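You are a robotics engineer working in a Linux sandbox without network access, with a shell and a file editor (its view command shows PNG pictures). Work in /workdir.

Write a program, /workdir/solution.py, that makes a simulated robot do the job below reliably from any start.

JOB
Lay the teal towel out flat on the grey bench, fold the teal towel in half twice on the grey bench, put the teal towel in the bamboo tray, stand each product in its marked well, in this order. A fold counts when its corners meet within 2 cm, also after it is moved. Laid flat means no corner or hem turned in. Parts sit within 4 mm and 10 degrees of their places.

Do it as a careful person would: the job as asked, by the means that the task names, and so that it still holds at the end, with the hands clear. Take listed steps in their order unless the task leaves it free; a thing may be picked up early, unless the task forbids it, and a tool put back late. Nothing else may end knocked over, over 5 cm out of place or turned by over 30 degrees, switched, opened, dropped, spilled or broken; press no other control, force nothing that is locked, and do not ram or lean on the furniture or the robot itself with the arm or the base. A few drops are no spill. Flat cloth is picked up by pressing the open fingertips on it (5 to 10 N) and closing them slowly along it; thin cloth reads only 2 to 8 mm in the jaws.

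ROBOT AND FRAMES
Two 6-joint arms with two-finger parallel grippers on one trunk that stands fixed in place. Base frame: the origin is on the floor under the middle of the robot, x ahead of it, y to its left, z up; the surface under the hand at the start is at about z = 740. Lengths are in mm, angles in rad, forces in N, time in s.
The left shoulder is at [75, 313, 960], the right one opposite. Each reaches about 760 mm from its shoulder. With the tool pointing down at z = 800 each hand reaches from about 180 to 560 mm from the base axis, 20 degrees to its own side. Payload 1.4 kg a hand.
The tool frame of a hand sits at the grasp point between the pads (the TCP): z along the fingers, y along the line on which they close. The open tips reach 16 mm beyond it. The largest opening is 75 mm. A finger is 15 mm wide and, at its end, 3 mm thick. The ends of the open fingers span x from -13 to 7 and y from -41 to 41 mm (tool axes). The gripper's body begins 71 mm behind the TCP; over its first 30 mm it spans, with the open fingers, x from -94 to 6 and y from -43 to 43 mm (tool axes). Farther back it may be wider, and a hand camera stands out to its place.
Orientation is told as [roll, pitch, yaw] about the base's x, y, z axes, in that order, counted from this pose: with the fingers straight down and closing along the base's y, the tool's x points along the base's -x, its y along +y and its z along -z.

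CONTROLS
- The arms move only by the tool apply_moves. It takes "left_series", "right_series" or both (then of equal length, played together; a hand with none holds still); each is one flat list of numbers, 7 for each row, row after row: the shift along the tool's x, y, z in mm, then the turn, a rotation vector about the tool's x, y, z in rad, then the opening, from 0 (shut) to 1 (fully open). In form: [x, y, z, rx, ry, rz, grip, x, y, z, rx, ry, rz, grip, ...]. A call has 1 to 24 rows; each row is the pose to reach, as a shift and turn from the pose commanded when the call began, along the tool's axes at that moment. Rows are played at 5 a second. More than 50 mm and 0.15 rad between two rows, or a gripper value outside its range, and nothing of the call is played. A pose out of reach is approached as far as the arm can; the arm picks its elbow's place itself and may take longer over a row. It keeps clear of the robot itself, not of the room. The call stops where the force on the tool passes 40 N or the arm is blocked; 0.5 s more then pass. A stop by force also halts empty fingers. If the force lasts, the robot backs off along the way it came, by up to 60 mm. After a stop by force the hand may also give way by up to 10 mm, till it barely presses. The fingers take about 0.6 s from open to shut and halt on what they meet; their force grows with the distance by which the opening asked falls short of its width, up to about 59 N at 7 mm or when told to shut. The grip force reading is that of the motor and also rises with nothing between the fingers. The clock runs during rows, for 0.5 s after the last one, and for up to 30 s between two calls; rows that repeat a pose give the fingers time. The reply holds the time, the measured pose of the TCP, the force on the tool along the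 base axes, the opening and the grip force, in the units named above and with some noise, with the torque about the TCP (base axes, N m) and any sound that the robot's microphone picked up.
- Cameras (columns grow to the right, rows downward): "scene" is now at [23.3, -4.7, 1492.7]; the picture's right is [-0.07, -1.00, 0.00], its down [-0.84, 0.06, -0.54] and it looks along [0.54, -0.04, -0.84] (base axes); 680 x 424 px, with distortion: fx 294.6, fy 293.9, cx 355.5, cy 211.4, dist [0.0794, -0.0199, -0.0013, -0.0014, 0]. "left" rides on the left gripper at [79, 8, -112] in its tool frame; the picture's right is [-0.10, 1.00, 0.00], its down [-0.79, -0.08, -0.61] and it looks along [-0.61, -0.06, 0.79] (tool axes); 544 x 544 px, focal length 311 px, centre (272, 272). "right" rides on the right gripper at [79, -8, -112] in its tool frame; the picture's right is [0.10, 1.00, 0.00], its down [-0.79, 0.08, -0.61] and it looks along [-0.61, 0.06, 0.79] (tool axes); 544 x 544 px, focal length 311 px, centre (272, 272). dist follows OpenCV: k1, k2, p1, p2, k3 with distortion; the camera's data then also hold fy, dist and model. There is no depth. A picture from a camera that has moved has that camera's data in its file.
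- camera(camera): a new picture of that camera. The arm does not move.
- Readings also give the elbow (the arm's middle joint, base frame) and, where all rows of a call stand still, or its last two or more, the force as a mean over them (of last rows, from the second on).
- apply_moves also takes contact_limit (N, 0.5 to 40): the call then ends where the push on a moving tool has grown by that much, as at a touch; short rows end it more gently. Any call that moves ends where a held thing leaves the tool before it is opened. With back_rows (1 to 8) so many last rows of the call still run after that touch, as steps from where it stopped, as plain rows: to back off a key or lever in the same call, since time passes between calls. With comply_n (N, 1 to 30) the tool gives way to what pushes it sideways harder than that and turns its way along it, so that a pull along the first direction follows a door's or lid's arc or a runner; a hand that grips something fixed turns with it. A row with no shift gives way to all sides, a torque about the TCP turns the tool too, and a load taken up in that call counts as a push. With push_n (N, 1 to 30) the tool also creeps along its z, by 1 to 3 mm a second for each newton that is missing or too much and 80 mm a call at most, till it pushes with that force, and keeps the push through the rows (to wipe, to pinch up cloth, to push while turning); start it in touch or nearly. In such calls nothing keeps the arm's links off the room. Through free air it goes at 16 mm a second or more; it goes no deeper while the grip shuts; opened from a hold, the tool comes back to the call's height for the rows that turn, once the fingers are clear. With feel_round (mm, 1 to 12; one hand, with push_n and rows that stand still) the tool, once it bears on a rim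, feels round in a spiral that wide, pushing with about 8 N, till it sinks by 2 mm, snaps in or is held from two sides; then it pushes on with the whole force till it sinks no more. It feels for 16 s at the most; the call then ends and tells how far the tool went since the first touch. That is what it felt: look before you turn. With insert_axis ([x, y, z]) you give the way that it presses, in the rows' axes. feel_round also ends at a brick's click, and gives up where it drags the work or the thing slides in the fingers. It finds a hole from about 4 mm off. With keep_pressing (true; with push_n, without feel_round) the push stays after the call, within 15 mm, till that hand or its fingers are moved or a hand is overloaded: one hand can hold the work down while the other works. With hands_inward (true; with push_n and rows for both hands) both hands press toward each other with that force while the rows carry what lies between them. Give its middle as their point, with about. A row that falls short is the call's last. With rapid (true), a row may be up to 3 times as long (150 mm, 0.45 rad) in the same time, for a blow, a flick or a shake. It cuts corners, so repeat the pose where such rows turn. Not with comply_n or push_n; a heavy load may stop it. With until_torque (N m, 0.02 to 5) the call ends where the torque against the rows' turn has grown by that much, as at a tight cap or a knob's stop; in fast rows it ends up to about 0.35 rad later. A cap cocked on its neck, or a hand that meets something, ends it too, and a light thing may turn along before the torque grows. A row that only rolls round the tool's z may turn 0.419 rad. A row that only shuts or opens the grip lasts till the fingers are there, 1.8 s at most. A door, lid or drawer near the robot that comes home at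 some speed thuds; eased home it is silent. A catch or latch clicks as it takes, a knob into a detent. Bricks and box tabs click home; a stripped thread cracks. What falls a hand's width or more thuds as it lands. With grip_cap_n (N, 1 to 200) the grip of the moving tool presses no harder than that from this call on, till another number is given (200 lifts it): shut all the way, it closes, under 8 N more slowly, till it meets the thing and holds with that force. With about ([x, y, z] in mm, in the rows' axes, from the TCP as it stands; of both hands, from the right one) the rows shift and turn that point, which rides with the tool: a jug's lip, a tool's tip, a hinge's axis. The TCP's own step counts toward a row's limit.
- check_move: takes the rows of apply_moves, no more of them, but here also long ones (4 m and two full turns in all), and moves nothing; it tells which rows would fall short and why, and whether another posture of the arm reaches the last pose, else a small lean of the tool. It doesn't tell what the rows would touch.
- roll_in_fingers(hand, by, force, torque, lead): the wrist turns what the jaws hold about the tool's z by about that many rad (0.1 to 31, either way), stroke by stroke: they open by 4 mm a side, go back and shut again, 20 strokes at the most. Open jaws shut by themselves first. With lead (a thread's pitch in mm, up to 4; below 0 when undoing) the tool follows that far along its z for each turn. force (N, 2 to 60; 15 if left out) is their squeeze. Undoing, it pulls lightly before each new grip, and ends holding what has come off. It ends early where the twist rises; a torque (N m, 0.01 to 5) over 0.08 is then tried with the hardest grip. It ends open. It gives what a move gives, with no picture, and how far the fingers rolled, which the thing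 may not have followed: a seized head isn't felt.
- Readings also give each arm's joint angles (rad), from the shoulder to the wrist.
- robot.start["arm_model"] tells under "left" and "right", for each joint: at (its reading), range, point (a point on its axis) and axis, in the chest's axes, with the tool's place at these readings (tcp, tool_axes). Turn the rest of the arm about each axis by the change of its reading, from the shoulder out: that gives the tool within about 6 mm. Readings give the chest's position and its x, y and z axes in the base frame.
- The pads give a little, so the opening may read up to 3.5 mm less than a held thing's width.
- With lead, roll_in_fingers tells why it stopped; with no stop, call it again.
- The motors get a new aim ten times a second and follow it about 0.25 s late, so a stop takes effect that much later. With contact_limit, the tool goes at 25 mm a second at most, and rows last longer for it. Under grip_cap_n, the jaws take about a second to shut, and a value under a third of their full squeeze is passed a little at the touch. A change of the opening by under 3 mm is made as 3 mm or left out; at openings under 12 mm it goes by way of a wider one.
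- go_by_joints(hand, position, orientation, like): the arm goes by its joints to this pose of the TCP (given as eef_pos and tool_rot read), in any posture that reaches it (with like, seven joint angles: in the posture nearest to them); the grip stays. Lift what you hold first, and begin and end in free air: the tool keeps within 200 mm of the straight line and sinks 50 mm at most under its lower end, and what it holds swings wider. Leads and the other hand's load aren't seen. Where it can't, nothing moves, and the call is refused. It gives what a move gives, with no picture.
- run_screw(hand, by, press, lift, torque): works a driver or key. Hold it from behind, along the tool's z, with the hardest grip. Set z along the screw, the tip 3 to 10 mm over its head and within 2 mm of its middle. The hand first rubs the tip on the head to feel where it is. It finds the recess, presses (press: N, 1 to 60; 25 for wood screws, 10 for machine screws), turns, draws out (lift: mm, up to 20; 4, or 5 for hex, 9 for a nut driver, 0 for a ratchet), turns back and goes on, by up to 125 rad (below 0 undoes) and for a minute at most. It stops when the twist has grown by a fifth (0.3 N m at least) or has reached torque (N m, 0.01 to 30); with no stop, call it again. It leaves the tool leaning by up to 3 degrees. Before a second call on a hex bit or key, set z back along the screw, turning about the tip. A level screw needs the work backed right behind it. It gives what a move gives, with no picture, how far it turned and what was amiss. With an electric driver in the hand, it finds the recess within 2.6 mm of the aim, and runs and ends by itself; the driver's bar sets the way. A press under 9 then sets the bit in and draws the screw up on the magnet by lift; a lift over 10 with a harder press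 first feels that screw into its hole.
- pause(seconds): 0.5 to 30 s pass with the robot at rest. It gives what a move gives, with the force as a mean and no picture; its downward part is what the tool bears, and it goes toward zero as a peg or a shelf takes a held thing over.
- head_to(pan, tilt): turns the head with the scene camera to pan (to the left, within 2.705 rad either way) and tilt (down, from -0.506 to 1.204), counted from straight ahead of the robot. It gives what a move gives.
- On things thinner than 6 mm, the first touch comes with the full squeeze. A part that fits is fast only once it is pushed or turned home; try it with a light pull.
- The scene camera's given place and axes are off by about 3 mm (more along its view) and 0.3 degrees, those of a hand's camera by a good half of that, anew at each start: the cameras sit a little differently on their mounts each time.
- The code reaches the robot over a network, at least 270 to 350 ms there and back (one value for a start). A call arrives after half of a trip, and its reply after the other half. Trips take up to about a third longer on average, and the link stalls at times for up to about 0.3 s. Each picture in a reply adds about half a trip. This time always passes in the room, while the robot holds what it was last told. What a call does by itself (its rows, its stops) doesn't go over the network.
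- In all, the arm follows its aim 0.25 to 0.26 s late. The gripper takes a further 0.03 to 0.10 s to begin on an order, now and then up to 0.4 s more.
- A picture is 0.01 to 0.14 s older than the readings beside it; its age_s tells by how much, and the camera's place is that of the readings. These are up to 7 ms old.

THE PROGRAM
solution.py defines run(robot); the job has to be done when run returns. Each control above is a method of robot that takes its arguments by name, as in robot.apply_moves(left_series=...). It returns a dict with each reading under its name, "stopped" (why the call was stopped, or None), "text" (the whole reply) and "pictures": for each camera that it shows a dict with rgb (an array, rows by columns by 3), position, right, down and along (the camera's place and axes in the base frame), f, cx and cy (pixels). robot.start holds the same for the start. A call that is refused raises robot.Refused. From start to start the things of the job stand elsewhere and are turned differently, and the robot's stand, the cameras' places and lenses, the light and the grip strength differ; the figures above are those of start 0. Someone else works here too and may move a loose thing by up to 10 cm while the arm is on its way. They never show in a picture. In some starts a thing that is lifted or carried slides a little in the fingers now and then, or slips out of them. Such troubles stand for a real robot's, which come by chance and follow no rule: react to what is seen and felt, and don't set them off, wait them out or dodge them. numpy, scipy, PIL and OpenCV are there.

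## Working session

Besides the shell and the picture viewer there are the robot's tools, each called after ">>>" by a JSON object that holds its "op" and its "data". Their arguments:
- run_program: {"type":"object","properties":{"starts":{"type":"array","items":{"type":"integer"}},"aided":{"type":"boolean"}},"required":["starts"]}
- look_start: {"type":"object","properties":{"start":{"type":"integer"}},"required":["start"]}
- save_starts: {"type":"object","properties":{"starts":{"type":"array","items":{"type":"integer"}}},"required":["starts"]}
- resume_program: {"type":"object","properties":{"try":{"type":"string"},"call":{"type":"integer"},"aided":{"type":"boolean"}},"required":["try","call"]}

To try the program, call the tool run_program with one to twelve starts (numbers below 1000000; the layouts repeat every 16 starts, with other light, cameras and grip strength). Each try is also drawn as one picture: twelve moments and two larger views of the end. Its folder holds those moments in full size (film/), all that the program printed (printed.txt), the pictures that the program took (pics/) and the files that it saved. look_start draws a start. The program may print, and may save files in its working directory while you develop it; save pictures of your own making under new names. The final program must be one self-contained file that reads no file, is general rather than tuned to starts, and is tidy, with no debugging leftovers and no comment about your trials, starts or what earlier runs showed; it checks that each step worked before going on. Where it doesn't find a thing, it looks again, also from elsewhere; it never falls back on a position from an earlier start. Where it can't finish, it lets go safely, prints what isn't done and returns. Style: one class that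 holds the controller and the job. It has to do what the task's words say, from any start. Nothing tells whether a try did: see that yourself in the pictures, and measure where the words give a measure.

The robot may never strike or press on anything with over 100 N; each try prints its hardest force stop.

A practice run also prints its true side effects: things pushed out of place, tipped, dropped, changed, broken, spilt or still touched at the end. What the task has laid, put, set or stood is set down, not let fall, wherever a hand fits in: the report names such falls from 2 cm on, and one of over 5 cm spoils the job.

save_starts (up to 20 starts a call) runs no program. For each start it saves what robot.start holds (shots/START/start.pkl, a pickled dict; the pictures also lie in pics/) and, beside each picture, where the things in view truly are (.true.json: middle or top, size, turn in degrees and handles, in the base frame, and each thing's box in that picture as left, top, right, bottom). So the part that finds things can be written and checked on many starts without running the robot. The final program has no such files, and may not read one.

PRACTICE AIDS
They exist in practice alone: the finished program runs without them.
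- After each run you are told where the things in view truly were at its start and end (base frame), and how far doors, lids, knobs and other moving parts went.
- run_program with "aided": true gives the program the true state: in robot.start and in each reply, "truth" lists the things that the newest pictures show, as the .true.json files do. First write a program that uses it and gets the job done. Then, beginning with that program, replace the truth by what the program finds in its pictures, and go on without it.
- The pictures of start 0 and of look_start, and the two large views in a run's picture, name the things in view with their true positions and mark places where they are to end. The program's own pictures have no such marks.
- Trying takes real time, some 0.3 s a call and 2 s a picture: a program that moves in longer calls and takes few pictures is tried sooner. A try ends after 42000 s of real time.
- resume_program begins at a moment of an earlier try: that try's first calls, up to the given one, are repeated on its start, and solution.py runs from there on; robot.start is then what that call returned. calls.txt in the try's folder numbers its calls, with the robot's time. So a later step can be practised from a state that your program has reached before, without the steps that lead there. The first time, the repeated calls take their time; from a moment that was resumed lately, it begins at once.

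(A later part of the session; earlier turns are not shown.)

>>> {"op": "run_program", "data": {"starts": [325,326,327,328,329,330,331,332,333,334,335,336]}}

```text
start 325: the program ran to its end; ended at 1006 s after 444 calls; force stops 0; side effects: none; picture: runs/112_start325/film.png
truly, at the start (base frame, mm): teal towel middle [404.0, 1.0, 758.0], its own corners [[280.0, -23.0, 743.0], [403.0, -98.0, 743.0], [526.0, -28.0, 743.0], [370.0, 110.0, 743.0]], 35% lying open; grey bench top [600.0, -55.0, 740.0], turned -90.0 degrees; facial tray top [401.0, -438.0, 745.0], turned -100.0 degrees; facial caddy middle [677.0, 196.0, 750.0], turned 147.0 degrees; small cleanser bottle middle [485.0, 215.0, 792.0], turned -98.0 degrees; small toner bottle middle [476.0, 147.0, 788.0], turned -98.0 degrees; small serum bottle middle [495.0, 282.0, 781.0], turned -98.0 degrees; small mask jar middle [408.0, 157.0, 769.0], turned -98.0 degrees; small cream jar middle [427.0, 292.0, 768.0], turned -98.0 degrees; small eye gel vial middle [418.0, 224.0, 776.0], turned -98.0 degrees; goods board middle [451.0, 219.0, 744.0], turned -98.0 degrees; bamboo tray middle [401.0, -438.0, 751.0], turned -100.0 degrees
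truly, at the end (base frame, mm): teal towel middle [406.0, -402.0, 757.0], its own corners [[485.0, -345.0, 748.0], [485.0, -339.0, 755.0], [487.0, -339.0, 761.0], [483.0, -347.0, 773.0]], 25% lying open; grey bench top [600.0, -55.0, 740.0], turned -90.0 degrees; facial tray top [401.0, -437.0, 745.0], turned -100.0 degrees; facial caddy middle [679.0, 196.0, 750.0], turned 147.0 degrees; small cleanser bottle middle [713.0, 128.0, 790.0], turned -78.0 degrees; small toner bottle middle [660.0, 164.0, 786.0], turned -111.0 degrees; small serum bottle middle [606.0, 199.0, 779.0], turned -107.0 degrees; small mask jar middle [747.0, 181.0, 767.0], turned -105.0 degrees; small cream jar middle [693.0, 215.0, 766.0], turned -106.0 degrees; small eye gel vial middle [641.0, 251.0, 774.0], turned -132.0 degrees; bamboo tray middle [401.0, -437.0, 751.0], turned -100.0 degrees; goods board middle [450.0, 221.0, 744.0], turned -99.0 degrees
Done.

start 326: the program ran to its end; ended at 1771 s after 760 calls; force stops 0; side effects: none; picture: runs/112_start326/film.png
truly, at the start (base frame, mm): teal towel middle [404.0, 1.0, 758.0], its own corners [[280.0, -23.0, 743.0], [403.0, -98.0, 743.0], [526.0, -28.0, 743.0], [370.0, 110.0, 743.0]], 35% lying open; grey bench top [600.0, -55.0, 740.0], turned -90.0 degrees; facial tray top [407.0, -379.0, 745.0], turned -73.0 degrees; facial caddy middle [656.0, 152.0, 750.0], turned 155.0 degrees; small cleanser bottle middle [472.0, 240.0, 792.0], turned -99.0 degrees; small toner bottle middle [461.0, 173.0, 788.0], turned -99.0 degrees; small serum bottle middle [482.0, 307.0, 781.0], turned -99.0 degrees; small mask jar middle [394.0, 183.0, 769.0], turned -99.0 degrees; small cream jar middle [415.0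, 318.0, 768.0], turned -99.0 degrees; small eye gel vial middle [404.0, 251.0, 776.0], turned -99.0 degrees; goods board middle [438.0, 245.0, 744.0], turned -99.0 degrees; bamboo tray middle [407.0, -379.0, 751.0], turned -73.0 degrees
truly, at the end (base frame, mm): teal towel middle [398.0, -337.0, 759.0], its own corners [[448.0, -255.0, 783.0], [443.0, -260.0, 748.0], [440.0, -256.0, 751.0], [445.0, -251.0, 758.0]], 26% lying open; grey bench top [600.0, -55.0, 740.0], turned -90.0 degrees; facial tray top [407.0, -379.0, 745.0], turned -73.0 degrees; facial caddy middle [656.0, 152.0, 750.0], turned 155.0 degrees; small cleanser bottle middle [698.0, 89.0, 790.0], turned -89.0 degrees; small toner bottle middle [641.0, 118.0, 786.0], turned -119.0 degrees; small serum bottle middle [583.0, 143.0, 779.0], turned -116.0 degrees; small mask jar middle [726.0, 147.0, 767.0], turned -133.0 degrees; small cream jar middle [667.0, 173.0, 766.0], turned -114.0 degrees; small eye gel vial middle [609.0, 199.0, 774.0], turned -101.0 degrees; bamboo tray middle [407.0, -379.0, 751.0], turned -73.0 degrees; goods board middle [438.0, 245.0, 744.0], turned -99.0 degrees
Done.

start 327: the program ran to its end; ended at 771 s after 340 calls; force stops 0; side effects: none; picture: runs/112_start327/film.png
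truly, at the start (base frame, mm): teal towel middle [404.0, 1.0, 758.0], its own corners [[280.0, -23.0, 743.0], [403.0, -98.0, 743.0], [526.0, -28.0, 743.0], [370.0, 110.0, 743.0]], 35% lying open; grey bench top [600.0, -55.0, 740.0], turned -90.0 degrees; facial tray top [343.0, -437.0, 745.0], turned -107.0 degrees; facial caddy middle [676.0, 226.0, 750.0], turned -130.0 degrees; small cleanser bottle middle [478.0, 211.0, 792.0], turned -97.0 degrees; small toner bottle middle [470.0, 144.0, 788.0], turned -97.0 degrees; small serum bottle middle [494.0, 354.0, 773.0], turned -131.0 degrees; small mask jar middle [402.0, 152.0, 769.0], turned -97.0 degrees; small cream jar middle [418.0, 287.0, 768.0], turned -97.0 degrees; small eye gel vial middle [410.0, 219.0, 776.0], turned -97.0 degrees; goods board middle [444.0, 215.0, 744.0], turned -97.0 degrees; bamboo tray middle [343.0, -437.0, 751.0], turned -107.0 degrees
truly, at the end (base frame, mm): teal towel middle [350.0, -403.0, 758.0], its own corners [[434.0, -353.0, 748.0], [440.0, -352.0, 754.0], [433.0, -348.0, 760.0], [434.0, -359.0, 770.0]], 26% lying open; grey bench top [600.0, -55.0, 740.0], turned -90.0 degrees; facial tray top [343.0, -437.0, 745.0], turned -107.0 degrees; facial caddy middle [677.0, 229.0, 750.0], turned -130.0 degrees; small cleanser bottle middle [748.0, 254.0, 790.0], turned -89.0 degrees; small toner bottle middle [706.0, 203.0, 786.0], turned -125.0 degrees; small serum bottle middle [666.0, 155.0, 779.0], turned -152.0 degrees; small mask jar middle [702.0, 293.0, 767.0], turned -95.0 degrees; small cream jar middle [660.0, 243.0, 766.0], turned -80.0 degrees; small eye gel vial middle [619.0, 196.0, 774.0], turned -134.0 degrees; bamboo tray middle [343.0, -437.0,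 751.0], turned -107.0 degrees; goods board middle [444.0, 216.0, 744.0], turned -96.0 degrees
Done.

start 328: the program ran to its end; ended at 4377 s after 1768 calls; force stops 0; side effects: none; picture: runs/112_start328/film.png
truly, at the start (base frame, mm): teal towel middle [404.0, 1.0, 758.0], its own corners [[280.0, -23.0, 743.0], [403.0, -98.0, 743.0], [526.0, -28.0, 743.0], [370.0, 110.0, 743.0]], 35% lying open; grey bench top [600.0, -55.0, 740.0], turned -90.0 degrees; facial tray top [355.0, -404.0, 745.0], turned -66.0 degrees; facial caddy middle [671.0, 267.0, 750.0], turned -168.0 degrees; small cleanser bottle middle [465.0, 250.0, 792.0], turned -95.0 degrees; small toner bottle middle [459.0, 182.0, 788.0], turned -95.0 degrees; small serum bottle middle [471.0, 318.0, 781.0], turned -95.0 degrees; small mask jar middle [391.0, 188.0, 769.0], turned -95.0 degrees; small cream jar middle [403.0, 324.0, 768.0], turned -95.0 degrees; small eye gel vial middle [397.0, 256.0, 776.0], turned -95.0 degrees; goods board middle [431.0, 253.0, 744.0], turned -95.0 degrees
truly, at the end (base frame, mm): teal towel middle [328.0, -349.0, 757.0], its own corners [[383.0, -265.0, 768.0], [368.0, -258.0, 748.0], [369.0, -253.0, 753.0], [373.0, -251.0, 759.0]], 27% lying open; grey bench top [600.0, -55.0, 740.0], turned -90.0 degrees; facial tray top [341.0, -383.0, 745.0], turned -69.0 degrees; facial caddy middle [671.0, 268.0, 750.0], turned -168.0 degrees; small cleanser bottle middle [743.0, 245.0, 790.0], turned -93.0 degrees; small toner bottle middle [681.0, 231.0, 786.0], turned -104.0 degrees; small serum bottle middle [618.0, 217.0, 779.0], turned -86.0 degrees; small mask jar middle [729.0, 305.0, 767.0], turned -114.0 degrees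; small cream jar middle [667.0, 290.0, 766.0], turned -100.0 degrees; small eye gel vial middle [604.0, 278.0, 774.0], turned -89.0 degrees; bamboo tray middle [341.0, -383.0, 751.0], turned -69.0 degrees; goods board middle [431.0, 253.0, 744.0], turned -95.0 degrees
Done.

start 329: the program ran to its end; ended at 2666 s after 1113 calls; force stops 0; side effects: none; picture: runs/112_start329/film.png
truly, at the start (base frame, mm): teal towel middle [404.0, -49.0, 758.0], its own corners [[280.0, -73.0, 743.0], [403.0, -148.0, 743.0], [526.0, -78.0, 743.0], [370.0, 60.0, 743.0]], 35% lying open; grey bench top [600.0, -105.0, 740.0], turned -90.0 degrees; facial tray top [383.0, -418.0, 745.0], turned -87.0 degrees; facial caddy middle [637.0, 104.0, 750.0], turned -6.0 degrees; small cleanser bottle middle [482.0, 204.0, 792.0], turned -89.0 degrees; small toner bottle middle [483.0, 136.0, 788.0], turned -89.0 degrees; small serum bottle middle [480.0, 272.0, 781.0], turned -89.0 degrees; small mask jar middle [415.0, 135.0, 769.0], turned -89.0 degrees; small cream jar middle [412.0, 271.0, 768.0], turned -89.0 degrees; small eye gel vial middle [414.0, 203.0, 776.0], turned -89.0 degrees; goods board middle [448.0, 204.0, 744.0], turned -89.0 degrees; bamboo tray middle [383.0, -418.0, 751.0], turned -87.0 degrees
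truly, at the end (base frame, mm): teal towel middle [383.0, -388.0, 758.0], its own corners [[436.0, -304.0, 758.0], [442.0, -304.0, 752.0], [446.0, -309.0, 748.0], [442.0, -310.0, 768.0]], 26% lying open; grey bench top [600.0, -105.0, 740.0], turned -90.0 degrees; facial tray top [382.0, -419.0, 745.0], turned -87.0 degrees; facial caddy middle [637.0, 104.0, 750.0], turned -6.0 degrees; small cleanser bottle middle [579.0, 148.0, 790.0], turned -74.0 degrees; small toner bottle middle [642.0, 141.0, 786.0], turned -145.0 degrees; small serum bottle middle [705.0, 134.0, 779.0], turned -99.0 degrees; small mask jar middle [572.0, 88.0, 767.0], turned -87.0 degrees; small cream jar middle [636.0, 80.0, 766.0], turned -84.0 degrees; small eye gel vial middle [698.0, 75.0, 774.0], turned -114.0 degrees; bamboo tray middle [382.0, -419.0, 751.0], turned -87.0 degrees; goods board middle [448.0, 204.0, 744.0], turned -89.0 degrees
Done.

start 330: the program ran to its end; ended at 1176 s after 494 calls; force stops 0; side effects: none; picture: runs/112_start330/film.png
truly, at the start (base frame, mm): teal towel middle [404.0, 1.0, 758.0], its own corners [[280.0, -23.0, 743.0], [403.0, -98.0, 743.0], [526.0, -28.0, 743.0], [370.0, 110.0, 743.0]], 35% lying open; grey bench top [600.0, -55.0, 740.0], turned -90.0 degrees; facial tray top [419.0, -454.0, 745.0], turned -70.0 degrees; facial caddy middle [663.0, 120.0, 750.0], turned -77.0 degrees; small cleanser bottle middle [473.0, 244.0, 792.0], turned -85.0 degrees; small toner bottle middle [478.0, 176.0, 788.0], turned -85.0 degrees; small serum bottle middle [452.0, 385.0, 752.0], turned -176.0 degrees; small mask jar middle [411.0, 170.0, 769.0], turned -85.0 degrees; small cream jar middle [399.0, 306.0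, 768.0], turned -85.0 degrees; small eye gel vial middle [405.0, 238.0, 776.0], turned -85.0 degrees; goods board middle [439.0, 241.0, 744.0], turned -85.0 degrees; bamboo tray middle [419.0, -454.0, 751.0], turned -70.0 degrees
truly, at the end (base frame, mm): teal towel middle [416.0, -417.0, 758.0], its own corners [[460.0, -330.0, 758.0], [458.0, -321.0, 748.0], [458.0, -317.0, 770.0], [463.0, -334.0, 749.0]], 26% lying open; grey bench top [600.0, -55.0, 740.0], turned -90.0 degrees; facial tray top [419.0, -454.0, 745.0], turned -70.0 degrees; facial caddy middle [668.0, 117.0, 750.0], turned -75.0 degrees; small cleanser bottle middle [690.0, 189.0, 790.0], turned -127.0 degrees; small toner bottle middle [706.0, 126.0, 786.0], turned -142.0 degrees; small serum bottle middle [723.0, 63.0, 779.0], turned 27.0 degrees; small mask jar middle [630.0, 173.0, 767.0], turned -137.0 degrees; small cream jar middle [646.0, 110.0, 766.0], turned -85.0 degrees; small eye gel vial middle [663.0, 48.0, 774.0], turned -118.0 degrees; bamboo tray middle [419.0, -454.0, 751.0], turned -70.0 degrees; goods board middle [439.0, 241.0, 744.0], turned -85.0 degrees
Done.

start 331: the program ran to its end; ended at 932 s after 411 calls; force stops 0; side effects: none; picture: runs/112_start331/film.png
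truly, at the start (base frame, mm): teal towel middle [404.0, 1.0, 758.0], its own corners [[280.0, -23.0, 743.0], [403.0, -98.0, 743.0], [526.0, -28.0, 743.0], [370.0, 110.0, 743.0]], 35% lying open; grey bench top [600.0, -55.0, 740.0], turned -90.0 degrees; facial tray top [324.0, -349.0, 745.0], turned -85.0 degrees; facial caddy middle [637.0, 149.0, 750.0], turned 8.0 degrees; small cleanser bottle middle [469.0, 241.0, 792.0], turned -84.0 degrees; small toner bottle middle [476.0, 174.0, 788.0], turned -84.0 degrees; small serum bottle middle [453.0, 383.0, 752.0], turned -172.0 degrees; small mask jar middle [408.0, 167.0, 769.0], turned -84.0 degrees; small cream jar middle [394.0, 302.0, 768.0], turned -84.0 degrees; small eye gel vial middle [401.0, 234.0, 776.0], turned -84.0 degrees; goods board middle [435.0, 238.0, 744.0], turned -84.0 degrees; bamboo tray middle [324.0, -349.0, 751.0], turned -85.0 degrees
truly, at the end (base frame, mm): teal towel middle [326.0, -308.0, 758.0], its own corners [[390.0, -232.0, 753.0], [393.0, -231.0, 759.0], [399.0, -242.0, 780.0], [390.0, -235.0, 748.0]], 26% lying open; grey bench top [600.0, -55.0, 740.0], turned -90.0 degrees; facial tray top [324.0, -349.0, 745.0], turned -85.0 degrees; facial caddy middle [637.0, 150.0, 750.0], turned 8.0 degrees; small cleanser bottle middle [568.0, 177.0, 790.0], turned 171.0 degrees; small toner bottle middle [632.0, 187.0, 786.0], turned -78.0 degrees; small serum bottle middle [695.0, 195.0, 779.0], turned -2.0 degrees; small mask jar middle [577.0, 117.0, 767.0], turned -83.0 degrees; small cream jar middle [641.0, 126.0, 766.0], turned -81.0 degrees; small eye gel vial middle [704.0, 134.0, 774.0], turned -122.0 degrees; bamboo tray middle [324.0, -349.0, 751.0], turned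 -85.0 degrees; goods board middle [435.0, 238.0, 744.0], turned -84.0 degrees
Done.

start 332: the program ran to its end; ended at 969 s after 409 calls; force stops 0; side effects: none; picture: runs/112_start332/film.png
truly, at the start (base frame, mm): teal towel middle [404.0, -49.0, 758.0], its own corners [[280.0, -73.0, 743.0], [403.0, -148.0, 743.0], [526.0, -78.0, 743.0], [370.0, 60.0, 743.0]], 35% lying open; grey bench top [600.0, -105.0, 740.0], turned -90.0 degrees; facial tray top [449.0, -420.0, 745.0], turned -120.0 degrees; facial caddy middle [647.0, 179.0, 750.0], turned 140.0 degrees; small cleanser bottle middle [469.0, 192.0, 792.0], turned -101.0 degrees; small toner bottle middle [456.0, 125.0, 788.0], turned -101.0 degrees; small serum bottle middle [482.0, 259.0, 781.0], turned -101.0 degrees; small mask jar middle [389.0, 138.0, 769.0], turned -101.0 degrees; small cream jar middle [415.0, 271.0, 768.0], turned -101.0 degrees; small eye gel vial middle [402.0, 204.0, 776.0], turned -101.0 degrees; goods board middle [436.0, 198.0, 744.0], turned -101.0 degrees
truly, at the end (base frame, mm): teal towel middle [468.0, -389.0, 757.0], its own corners [[563.0, -358.0, 753.0], [563.0, -358.0, 761.0], [557.0, -367.0, 784.0], [564.0, -359.0, 748.0]], 26% lying open; grey bench top [600.0, -105.0, 740.0], turned -90.0 degrees; facial tray top [449.0, -420.0, 745.0], turned -120.0 degrees; facial caddy middle [646.0, 179.0, 750.0], turned 140.0 degrees; small cleanser bottle middle [673.0, 110.0, 790.0], turned -88.0 degrees; small toner bottle middle [624.0, 150.0, 786.0], turned -134.0 degrees; small serum bottle middle [574.0, 189.0, 779.0], turned -92.0 degrees; small mask jar middle [711.0, 158.0, 767.0], turned -96.0 degrees; small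 cream jar middle [663.0, 198.0, 766.0], turned -91.0 degrees; small eye gel vial middle [614.0, 239.0, 774.0], turned -76.0 degrees; bamboo tray middle [449.0, -420.0, 751.0], turned -120.0 degrees; goods board middle [427.0, 215.0, 744.0], turned -104.0 degrees
Done.

start 333: the program ran to its end; ended at 3112 s after 1266 calls; force stops 1, the hardest at 42 N; side effects: none; picture: runs/112_start333/film.png
truly, at the start (base frame, mm): teal towel middle [404.0, 101.0, 758.0], its own corners [[280.0, 77.0, 743.0], [403.0, 2.0, 743.0], [526.0, 72.0, 743.0], [370.0, 210.0, 743.0]], 35% lying open; grey bench top [600.0, 45.0, 740.0], turned -90.0 degrees; facial tray top [360.0, -261.0, 745.0], turned -110.0 degrees; facial caddy middle [668.0, 263.0, 750.0], turned 71.0 degrees; small cleanser bottle middle [466.0, 339.0, 792.0], turned -94.0 degrees; small toner bottle middle [461.0, 271.0, 788.0], turned -94.0 degrees; small serum bottle middle [471.0, 407.0, 781.0], turned -94.0 degrees; small mask jar middle [393.0, 276.0, 769.0], turned -94.0 degrees; small cream jar middle [373.0, 459.0, 764.0], turned 179.0 degrees; small eye gel vial middle [398.0, 344.0, 776.0], turned -94.0 degrees; goods board middle [432.0, 341.0, 744.0], turned -94.0 degrees; bamboo tray middle [360.0, -261.0, 751.0], turned -110.0 degrees
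truly, at the end (base frame, mm): teal towel middle [374.0, -230.0, 758.0], its own corners [[458.0, -174.0, 748.0], [451.0, -169.0, 751.0], [458.0, -172.0, 758.0], [456.0, -181.0, 776.0]], 26% lying open; grey bench top [600.0, 45.0, 740.0], turned -90.0 degrees; facial tray top [362.0, -255.0, 745.0], turned -110.0 degrees; facial caddy middle [671.0, 263.0, 750.0], turned 70.0 degrees; small cleanser bottle middle [615.0, 215.0, 790.0], turned -71.0 degrees; small toner bottle middle [636.0, 275.0, 786.0], turned -155.0 degrees; small serum bottle middle [659.0, 337.0, 779.0], turned -29.0 degrees; small mask jar middle [672.0, 194.0, 767.0], turned -62.0 degrees; small cream jar middle [695.0, 255.0, 766.0], turned 87.0 degrees; small eye gel vial middle [714.0, 314.0, 774.0], turned -82.0 degrees; goods board middle [432.0, 346.0, 744.0], turned -95.0 degrees; bamboo tray middle [362.0, -255.0, 751.0], turned -110.0 degrees
Done.

start 334: the program ran to its end; ended at 703 s after 303 calls; force stops 0; side effects: none; picture: runs/112_start334/film.png
truly, at the start (base frame, mm): teal towel middle [404.0, 1.0, 758.0], its own corners [[280.0, -23.0, 743.0], [403.0, -98.0, 743.0], [526.0, -28.0, 743.0], [370.0, 110.0, 743.0]], 35% lying open; grey bench top [600.0, -55.0, 740.0], turned -90.0 degrees; facial tray top [448.0, -450.0, 745.0], turned -80.0 degrees; facial caddy middle [658.0, 205.0, 750.0], turned 89.0 degrees; small cleanser bottle middle [487.0, 266.0, 792.0], turned -91.0 degrees; small toner bottle middle [486.0, 198.0, 788.0], turned -91.0 degrees; small serum bottle middle [488.0, 334.0, 781.0], turned -91.0 degrees; small mask jar middle [418.0, 199.0, 769.0], turned -91.0 degrees; small cream jar middle [420.0, 335.0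, 768.0], turned -91.0 degrees; small eye gel vial middle [419.0, 267.0, 776.0], turned -91.0 degrees; goods board middle [453.0, 267.0, 744.0], turned -91.0 degrees; bamboo tray middle [448.0, -450.0, 751.0], turned -80.0 degrees
truly, at the end (base frame, mm): teal towel middle [442.0, -405.0, 760.0], its own corners [[487.0, -330.0, 748.0], [492.0, -326.0, 754.0], [498.0, -325.0, 761.0], [500.0, -334.0, 765.0]], 24% lying open; grey bench top [600.0, -55.0, 740.0], turned -90.0 degrees; facial tray top [447.0, -448.0, 745.0], turned -80.0 degrees; facial caddy middle [661.0, 205.0, 750.0], turned 88.0 degrees; small cleanser bottle middle [621.0, 142.0, 790.0], turned -63.0 degrees; small toner bottle middle [624.0, 206.0, 786.0], turned -147.0 degrees; small serum bottle middle [626.0, 272.0, 779.0], turned -18.0 degrees; small mask jar middle [683.0, 141.0, 767.0], turned -93.0 degrees; small cream jar middle [685.0, 203.0, 766.0], turned -107.0 degrees; small eye gel vial middle [686.0, 270.0, 774.0], turned -89.0 degrees; bamboo tray middle [447.0, -448.0, 751.0], turned -80.0 degrees; goods board middle [453.0, 267.0, 744.0], turned -91.0 degrees
Done.

start 335: the program ran to its end; ended at 689 s after 301 calls; force stops 0; side effects: none; picture: runs/112_start335/film.png
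truly, at the start (base frame, mm): teal towel middle [404.0, 1.0, 758.0], its own corners [[280.0, -23.0, 743.0], [403.0, -98.0, 743.0], [526.0, -28.0, 743.0], [370.0, 110.0, 743.0]], 35% lying open; grey bench top [600.0, -55.0, 740.0], turned -90.0 degrees; facial tray top [351.0, -432.0, 745.0], turned -81.0 degrees; facial caddy middle [666.0, 119.0, 750.0], turned 67.0 degrees; small cleanser bottle middle [485.0, 246.0, 792.0], turned -91.0 degrees; small toner bottle middle [484.0, 178.0, 788.0], turned -91.0 degrees; small serum bottle middle [486.0, 314.0, 781.0], turned -91.0 degrees; small mask jar middle [416.0, 179.0, 769.0], turned -91.0 degrees; small cream jar middle [418.0, 315.0, 768.0], turned -91.0 degrees; small eye gel vial middle [417.0, 247.0, 776.0], turned -91.0 degrees; goods board middle [451.0, 247.0, 744.0], turned -91.0 degrees; bamboo tray middle [351.0, -432.0, 751.0], turned -81.0 degrees
truly, at the end (base frame, mm): teal towel middle [344.0, -402.0, 757.0], its own corners [[400.0, -321.0, 750.0], [397.0, -313.0, 753.0], [399.0, -313.0, 759.0], [399.0, -319.0, 772.0]], 26% lying open; grey bench top [600.0, -55.0, 740.0], turned -90.0 degrees; facial tray top [351.0, -432.0, 745.0], turned -81.0 degrees; facial caddy middle [666.0, 119.0, 750.0], turned 67.0 degrees; small cleanser bottle middle [607.0, 72.0, 790.0], turned -67.0 degrees; small toner bottle middle [633.0, 134.0, 786.0], turned -151.0 degrees; small serum bottle middle [656.0, 192.0, 779.0], turned -3.0 degrees; small mask jar middle [664.0, 49.0, 767.0], turned -94.0 degrees; small cream jar middle [689.0, 109.0, 766.0], turned -91.0 degrees; small eye gel vial middle [713.0, 167.0, 774.0], turned -94.0 degrees; bamboo tray middle [351.0, -432.0, 751.0], turned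 -81.0 degrees; goods board middle [451.0, 246.0, 744.0], turned -91.0 degrees
Done.

start 336: the program ran to its end; ended at 2005 s after 834 calls; force stops 0; side effects: none; picture: runs/112_start336/film.png
truly, at the start (base frame, mm): teal towel middle [404.0, 1.0, 758.0], its own corners [[280.0, -23.0, 743.0], [403.0, -98.0, 743.0], [526.0, -28.0, 743.0], [370.0, 110.0, 743.0]], 35% lying open; grey bench top [600.0, -55.0, 740.0], turned -90.0 degrees; facial tray top [399.0, -414.0, 745.0], turned -112.0 degrees; facial caddy middle [657.0, 210.0, 750.0], turned 38.0 degrees; small cleanser bottle middle [472.0, 266.0, 792.0], turned -85.0 degrees; small toner bottle middle [478.0, 199.0, 788.0], turned -85.0 degrees; small serum bottle middle [467.0, 334.0, 781.0], turned -85.0 degrees; small mask jar middle [410.0, 193.0, 769.0], turned -85.0 degrees; small cream jar middle [399.0, 329.0, 768.0], turned -85.0 degrees; small eye gel vial middle [405.0, 261.0, 776.0], turned -85.0 degrees; goods board middle [439.0, 264.0, 744.0], turned -85.0 degrees
truly, at the end (base frame, mm): teal towel middle [420.0, -378.0, 758.0], its own corners [[514.0, -341.0, 767.0], [506.0, -329.0, 761.0], [503.0, -328.0, 755.0], [504.0, -328.0, 748.0]], 26% lying open; grey bench top [600.0, -55.0, 740.0], turned -90.0 degrees; facial tray top [400.0, -407.0, 745.0], turned -111.0 degrees; facial caddy middle [657.0, 210.0, 750.0], turned 38.0 degrees; small cleanser bottle middle [584.0, 199.0, 790.0], turned -91.0 degrees; small toner bottle middle [635.0, 240.0, 786.0], turned -137.0 degrees; small serum bottle middle [685.0, 279.0, 779.0], turned -32.0 degrees; small mask jar middle [623.0, 152.0, 767.0], turned -83.0 degrees; small cream jar middle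 [673.0, 190.0, 766.0], turned -80.0 degrees; small eye gel vial middle [724.0, 231.0, 774.0], turned -85.0 degrees; bamboo tray middle [400.0, -407.0, 751.0], turned -111.0 degrees; goods board middle [439.0, 264.0, 744.0], turned -85.0 degrees
Done.
```

```bash
cd /workdir && cp solution.py sol_112.py && cp -r src src_bak_112 && cat > tmp/j112.py <<'E'
import numpy as np
from itertools import combinations
C={325:[[485,-345,748],[485,-339,755],[487,-339,761],[483,-347,773]],
326:[[448,-255,783],[443,-260,748],[440,-256,751],[445,-251,758]],
327:[[434,-353,748],[440,-352,754],[433,-348,760],[434,-359,770]],
328:[[383,-265,768],[368,-258,748],[369,-253,753],[373,-251,759]],
329:[[436,-304,758],[442,-304,752],[446,-309,748],[442,-310,768]],
330:[[460,-330,758],[458,-321,748],[458,-317,770],[463,-334,749]],
331:[[390,-232,753],[393,-231,759],[399,-242,780],[390,-235,748]],
332:[[563,-358,753],[563,-358,761],[557,-367,784],[564,-359,748]],
333:[[458,-174,748],[451,-169,751],[458,-172,758],[456,-181,776]],
334:[[487,-330,748],[492,-326,754],[498,-325,761],[500,-334,765]],
335:[[400,-321,750],[397,-313,753],[399,-313,759],[399,-319,772]],
336:[[514,-341,767],[506,-329,761],[503,-328,755],[504,-328,748]]}
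W={"cleanser":(-64,38.3),"toner":(0,38.3),"serum":(64,38.3),"mask":(-64,-23.9),"cream":(0,-23.9),"eye gel":(64,-23.9)}
P={325:((679,196,147),[(713,128),(660,164),(606,199),(747,181),(693,215),(641,251)]),
326:((656,152,155),[(698,89),(641,118),(583,143),(726,147),(667,173),(609,199)]),
327:((677,229,-130),[(748,254),(706,203),(666,155),(702,293),(660,243),(619,196)]),
328:((671,268,-168),[(743,245),(681,231),(618,217),(729,305),(667,290),(604,278)]),
329:((637,104,-6),[(579,148),(642,141),(705,134),(572,88),(636,80),(698,75)]),
330:((668,117,-75),[(690,189),(706,126),(723,63),(630,173),(646,110),(663,48)]),
331:((637,150,8),[(568,177),(632,187),(695,195),(577,117),(641,126),(704,134)]),
332:((646,179,140),[(673,110),(624,150),(574,189),(711,158),(663,198),(614,239)]),
333:((671,263,70),[(615,215),(636,275),(659,337),(672,194),(695,255),(714,314)]),
334:((661,205,88),[(621,142),(624,206),(626,272),(683,141),(685,203),(686,270)]),
335:((666,119,67),[(607,72),(633,134),(656,192),(664,49),(689,109),(713,167)]),
336:((657,210,38),[(584,199),(635,240),(685,279),(623,152),(673,190),(724,231)])}
for s,c in C.items():
    c=np.array(c,float); c=c[np.argsort(c[:,2])]
    xy=max(np.linalg.norm((a-b)[:2]) for a,b in combinations(c,2))
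    d3=max(np.linalg.norm((a-b)) for a,b in combinations(c,2))
    (x,y,t),ps=P[s]; t=np.radians(t); R=np.array([[np.cos(t),-np.sin(t)],[np.sin(t),np.cos(t)]])
    e=[np.linalg.norm(np.array(p)-(R@w+(x,y))) for p,w in zip(ps,W.values())]
    print(s,'xy gap %.1f  3d %.1f'%(xy,d3),'top z',c[-1,2],'product err max %.1f'%max(e))
E
python3 tmp/j112.py
```

```text
325 xy gap 8.9  3d 25.2 top z 773.0 product err max 2.7
326 xy gap 9.2  3d 35.7 top z 783.0 product err max 1.9
327 xy gap 11.0  3d 22.8 top z 770.0 product err max 2.2
328 xy gap 18.4  3d 26.0 top z 768.0 product err max 2.1
329 xy gap 11.2  3d 20.4 top z 768.0 product err max 1.8
330 xy gap 17.7  3d 27.5 top z 770.0 product err max 2.5
331 xy gap 13.5  3d 34.0 top z 780.0 product err max 2.0
332 xy gap 10.8  3d 37.5 top z 784.0 product err max 3.0
333 xy gap 13.0  3d 28.9 top z 776.0 product err max 2.2
334 xy gap 13.6  3d 21.8 top z 765.0 product err max 2.2
335 xy gap 8.5  3d 22.1 top z 772.0 product err max 3.3
336 xy gap 17.0  3d 25.1 top z 767.0 product err max 2.0
```

View /workdir/runs/112_start332/film.png

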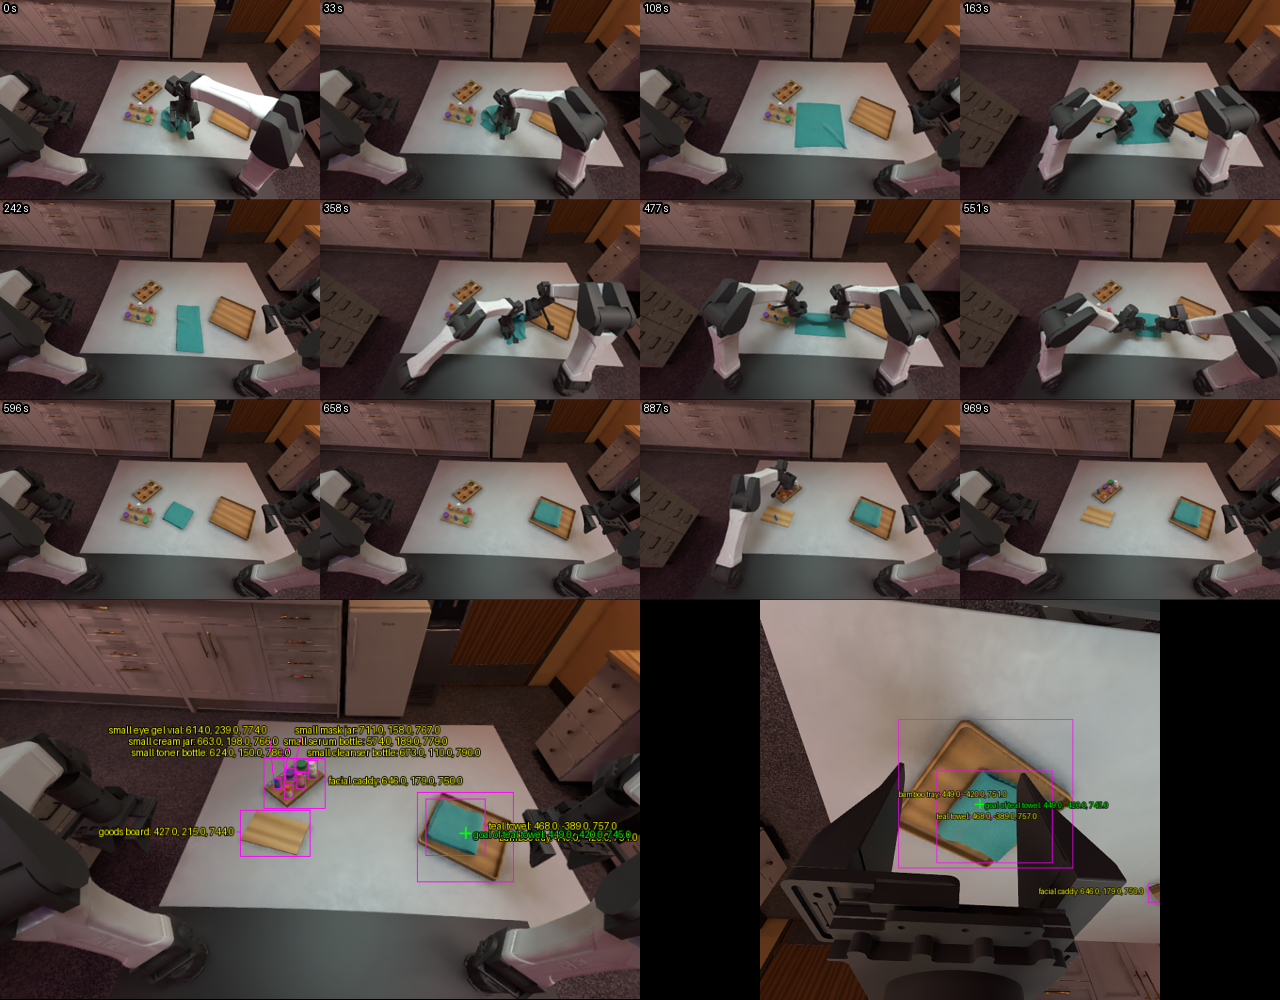

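```bash
cd /workdir && ls dev runs/111_start317 runs/110_start297 && cat dev/x42.py | head -120 && cat runs/111_start317/out.txt | tail -40
```

```text
dev:
base.py
base2.py
build.py
cache_held.py
caddy.py
clear.py
dbg.py
e1.py
e2.py
e3.py
e4.py
e5.py
e6.py
e7.py
ends.py
f1tab.py
final.py
flog.sh
geo.py
grid.py
hands.py
held.py
heldeval.py
hooks.py
ins.py
kin.py
lay.py
mont.py
off.py
peeks.py
pfind.py
pplan.py
rolls.py
seq.py
showheld.py
showlook.py
showsight.py
sighteval.py
tabs.py
top.py
track.py
trackstat.py
v1.py
v2.py
v3.py
v4.py
v5.py
v6.py
wlog.py
x1.py
x10.py
x11.py
x12.py
x13.py
x14.py
x15.py
x16.py
x17.py
x18.py
x19.py
x2.py
x20.py
x21.py
x22.py
x23.py
x24.py
x25.py
x26.py
x27.py
x28.py
x29.py
x3.py
x30.py
x31.py
x32.py
x33.py
x33b.py
x34.py
x35.py
x36.py
x37.py
x4.py
x40.py
x41.py
x42.py
x5.py
x6.py
x7.py
x8.py
x9.py
zoom.py

runs/110_start297:
calls.txt
film
film.png
log.pkl
log.tmp
out.txt
pics
printed.txt
solution.py
states.pkl

runs/111_start317:
calls.txt
film
film.png
log.pkl
log.tmp
out.txt
pics
printed.txt
solution.py
states.pkl
def main(j,s):
    towel_hooks(j,s,1000)
    gap=s.gap
    def both(i,h,g):
        gap(i,h,g)
        if h>BENCH+12 and g<30:
            q=ORD['q']; c=np.array(s.truth['teal towel']['own_corners']); q=np.roll(q,3-np.linalg.norm(q-c.mean(0),axis=1).argmin(),0)
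            s.gap=lambda i,h,g:(s.p('PEEK2',s.n,h,g,q.tolist(),ORD['o']),print('c%.0f'%g,end=' '))
            j.peek(q,0,4,h-17); s.gap=both
    s.gap=both
    j.calibrate(); s.mark('cal')
    print(j.do_towel(),int(j.reading['clock']),end=' '); s.mark('stowed')
PEEK2 176 762.0 12.034300976791268 [[300.3949641208037, -154.40618963248747, 752.0], [290.9780984881231, -296.073732995752, 752.0], [436.61786028796996, -324.0517212586569, 752.0], [469.47533103320546, -177.87643941558625, 752.0]] [np.int64(0), np.int64(1), np.int64(2), np.int64(3)]
HID 1.7287479067587697 14.308476645979255
WALL 94.79620113535502 1.7287479067587697
177 409.9 carry/travel/sweep_tray r tips [ 352.5 -343.6  786.4] err [1.  0.2 1.4] [ 0.3 -0.5  0.2] F [0.3, 0.2, 1.0] gap 74.9
178 412.8 shift/sweep_tray/push_stack r tips [ 355.1 -334.   742.9] err [ 0.8 -1.   5.3] [ 0.2 -0.3 -0.2] F [-1.6, -1.2, 4.0] gap 74.9
179 414.1 shift/sweep_tray/push_stack r tips [ 351.3 -332.5  747.1] err [-2.9  0.3 -3.3] [ 0.5  0.4 -0. ] F [-0.1, -0.1, -2.1] gap 74.9
180 415.7 shift/sweep_tray/push_stack r tips [ 363.  -323.6  751.1] err [ 0.8 -0.5  0. ] [ 0.4 -0.5 -0. ] F [-1.6, 1.5, 1.0] gap 74.9
181 417.1 shift/sweep_tray/push_stack r tips [ 363.4 -313.   750.1] err [ 1.4 -0.7  1.3] [ 0.4 -0.3 -0.1] F [0.9, -0.9, 0.3] gap 74.9
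182 418.5 shift/sweep_tray/push_stack r tips [ 365.1 -303.9  749.1] err [ 0.1 -1.8  1.8] [ 0.3 -0.2 -0.2] F [-0.7, -1.6, 2.1] gap 74.9
183 420.1 shift/sweep_tray/push_stack r tips [ 368.5 -293.4  748.7] err [-1.6 -2.3  2.2] [-0.1 -0.1 -0.2] F [-1.7, -1.7, 2.1] gap 74.9
184 421.6 shift/sweep_tray/push_stack r tips [ 373.6 -282.4  747.6] err [-1.9 -1.8  1.7] [-0. -0.  0.] F [-2.4, -0.9, 2.5] gap 74.9
185 424.4 sweep_tray/push_stack/even_out r tips [ 370.7 -292.6  802.4] err [-0.5 -0.8 -3.5] [-0.   0.4 -0.1] F [0.1, 0.2, -1.0] gap 74.9
186 429.3 carry/travel/park r tips [ 260.8 -469.9  941.9] err [ 0.9  0.1 -2.1] [ 0.2  0.4 -0.1] F [0.6, 0.8, -1.2] gap 74.9
187 cam scene look/overlook/survey [[465, -161, 748], [464, -156, 753], [473, -158, 767], [469, -166, 773]] 782.0 0.26
TW 4 [[298.0, -272.0, 752.0], [446.0, -301.0, 752.0], [475.0, -162.0, 752.0], [308.0, -132.0, 752.0]] [150. 142. 170. 140.] 0.256 [[465.0, -161.0, 748.0], [464.0, -156.0, 753.0], [473.0, -158.0, 767.0], [469.0, -166.0, 773.0]]
==== MARK tw187 187 429.3 847
BACK 22.895720429104497
188 435.0 carry/travel/sweep_tray r tips [ 361.6 -321.6  786.9] err [ 2.2 -1.4  1.9] [ 0.2 -0.4  0.1] F [-1.0, -0.3, 1.3] gap 74.9
189 437.8 shift/sweep_tray/push_stack r tips [ 362.2 -309.7  742.8] err [ 0.8 -2.   5.7] [ 0.2 -0.4  0.1] F [0.0, -1.9, 5.4] gap 74.9
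190 439.0 shift/sweep_tray/push_stack r tips [ 359.7 -307.6  748. ] err [-1.5 -0.  -2.3] [0.3 0.2 0.2] F [4.9, -3.5, -3.7] gap 74.9
191 440.4 shift/sweep_tray/push_stack r tips [ 360.4 -318.   749.2] err [-1.   1.1 -1. ] [ 0.2 -0.1 -0. ] F [0.0, 0.5, -0.1] gap 74.9
192 441.9 shift/sweep_tray/push_stack r tips [ 357.2 -328.8  748.9] err [ 0.2  1.3 -0.3] [ 0.3 -0.   0.1] F [0.5, 0.5, -0.4] gap 74.9
193 443.3 shift/sweep_tray/push_stack r tips [ 351.7 -338.8  747.5] err [-0.3  1.6 -0.9] [0.2 0.2 0.1] F [1.3, 1.0, 1.0] gap 74.9
194 444.7 shift/sweep_tray/push_stack r tips [ 349.  -345.7  749. ] err [0.1 4.8 0.4] [ 1.1 -0.4  0.2] F [0.8, 1.5, 0.6] gap 74.9
195 446.4 shift/sweep_tray/push_stack r tips [ 345.5 -357.9  749.7] err [0.8 5.9 1.9] [ 1.5 -0.5 -0.2] F [-1.0, 2.3, 0.4] gap 74.9
196 449.2 sweep_tray/push_stack/even_out r tips [ 349.  -350.1  806.1] err [ 0.3  2.4 -1.6] [ 1.2  0.1 -0.3] F [1.1, -0.3, -1.7] gap 74.9
197 454.0 carry/travel/park r tips [ 262.1 -469.7  940.5] err [ 2.2  0.3 -3.5] [-0.   0.3 -0.1] F [0.8, 0.5, -0.6] gap 74.9
198 cam scene look/overlook/survey [[462, -178, 748], [461, -174, 753], [470, -176, 767], [466, -183, 773]] 782.0 0.26
TW 4 [[293.0, -287.0, 752.0], [440.0, -319.0, 752.0], [473.0, -180.0, 752.0], [305.0, -149.0, 752.0]] [150. 143. 171. 139.] 0.256 [[462.0, -178.0, 748.0], [461.0, -174.0, 753.0], [470.0, -176.0, 767.0], [466.0, -183.0, 773.0]]
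==== MARK tw198 198 454.0 867
199 cam scene look/overlook/even_out [[462, -178, 748], [461, -174, 753], [470, -176, 767], [466, -183, 773]] 782.0 0.26
200 460.3 carry/travel/peek r tips [ 464.4 -133.3  806. ] err [-0.2 -0.4  4.1] [ 0.4 -0.1 -0.4] F [0.1, -1.5, 0.7] gap 74.9
201 cam right look/peek/even_out [[462, -178, 748], [461, -174, 753], [470, -176, 767], [466, -183, 773]] 782.0 0.26
PEEK tray right 201 9.595874113388517
202 466.2 carry/travel/peek r tips [ 354.  -140.9  803.3] err [ 2.  -0.2  1.4] [-0.2 -0.3  0.4] F [-0.4, -0.6, 0.9] gap 74.9
203 cam right look/peek/both [[462, -178, 748], [461, -174, 753], [470, -176, 767], [466, -183, 773]] 782.0 0.26
PEEK2 203 762.0 12.822043518877972 [[304.85145759098344, -148.5973747125174, 752.0], [292.81482695212884, -286.65815010106667, 752.0], [439.74952645209703, -318.7196414714171, 752.0], [472.6056691979766, -180.05554265715438, 752.0]] [np.int64(0), np.int64(1), np.int64(2), np.int64(3)]
HID 0.3098353580755884 14.329870263507871
WALL 102.05522479403987 0.3098353580755884
==== MARK stowed 203 466.2 875
```

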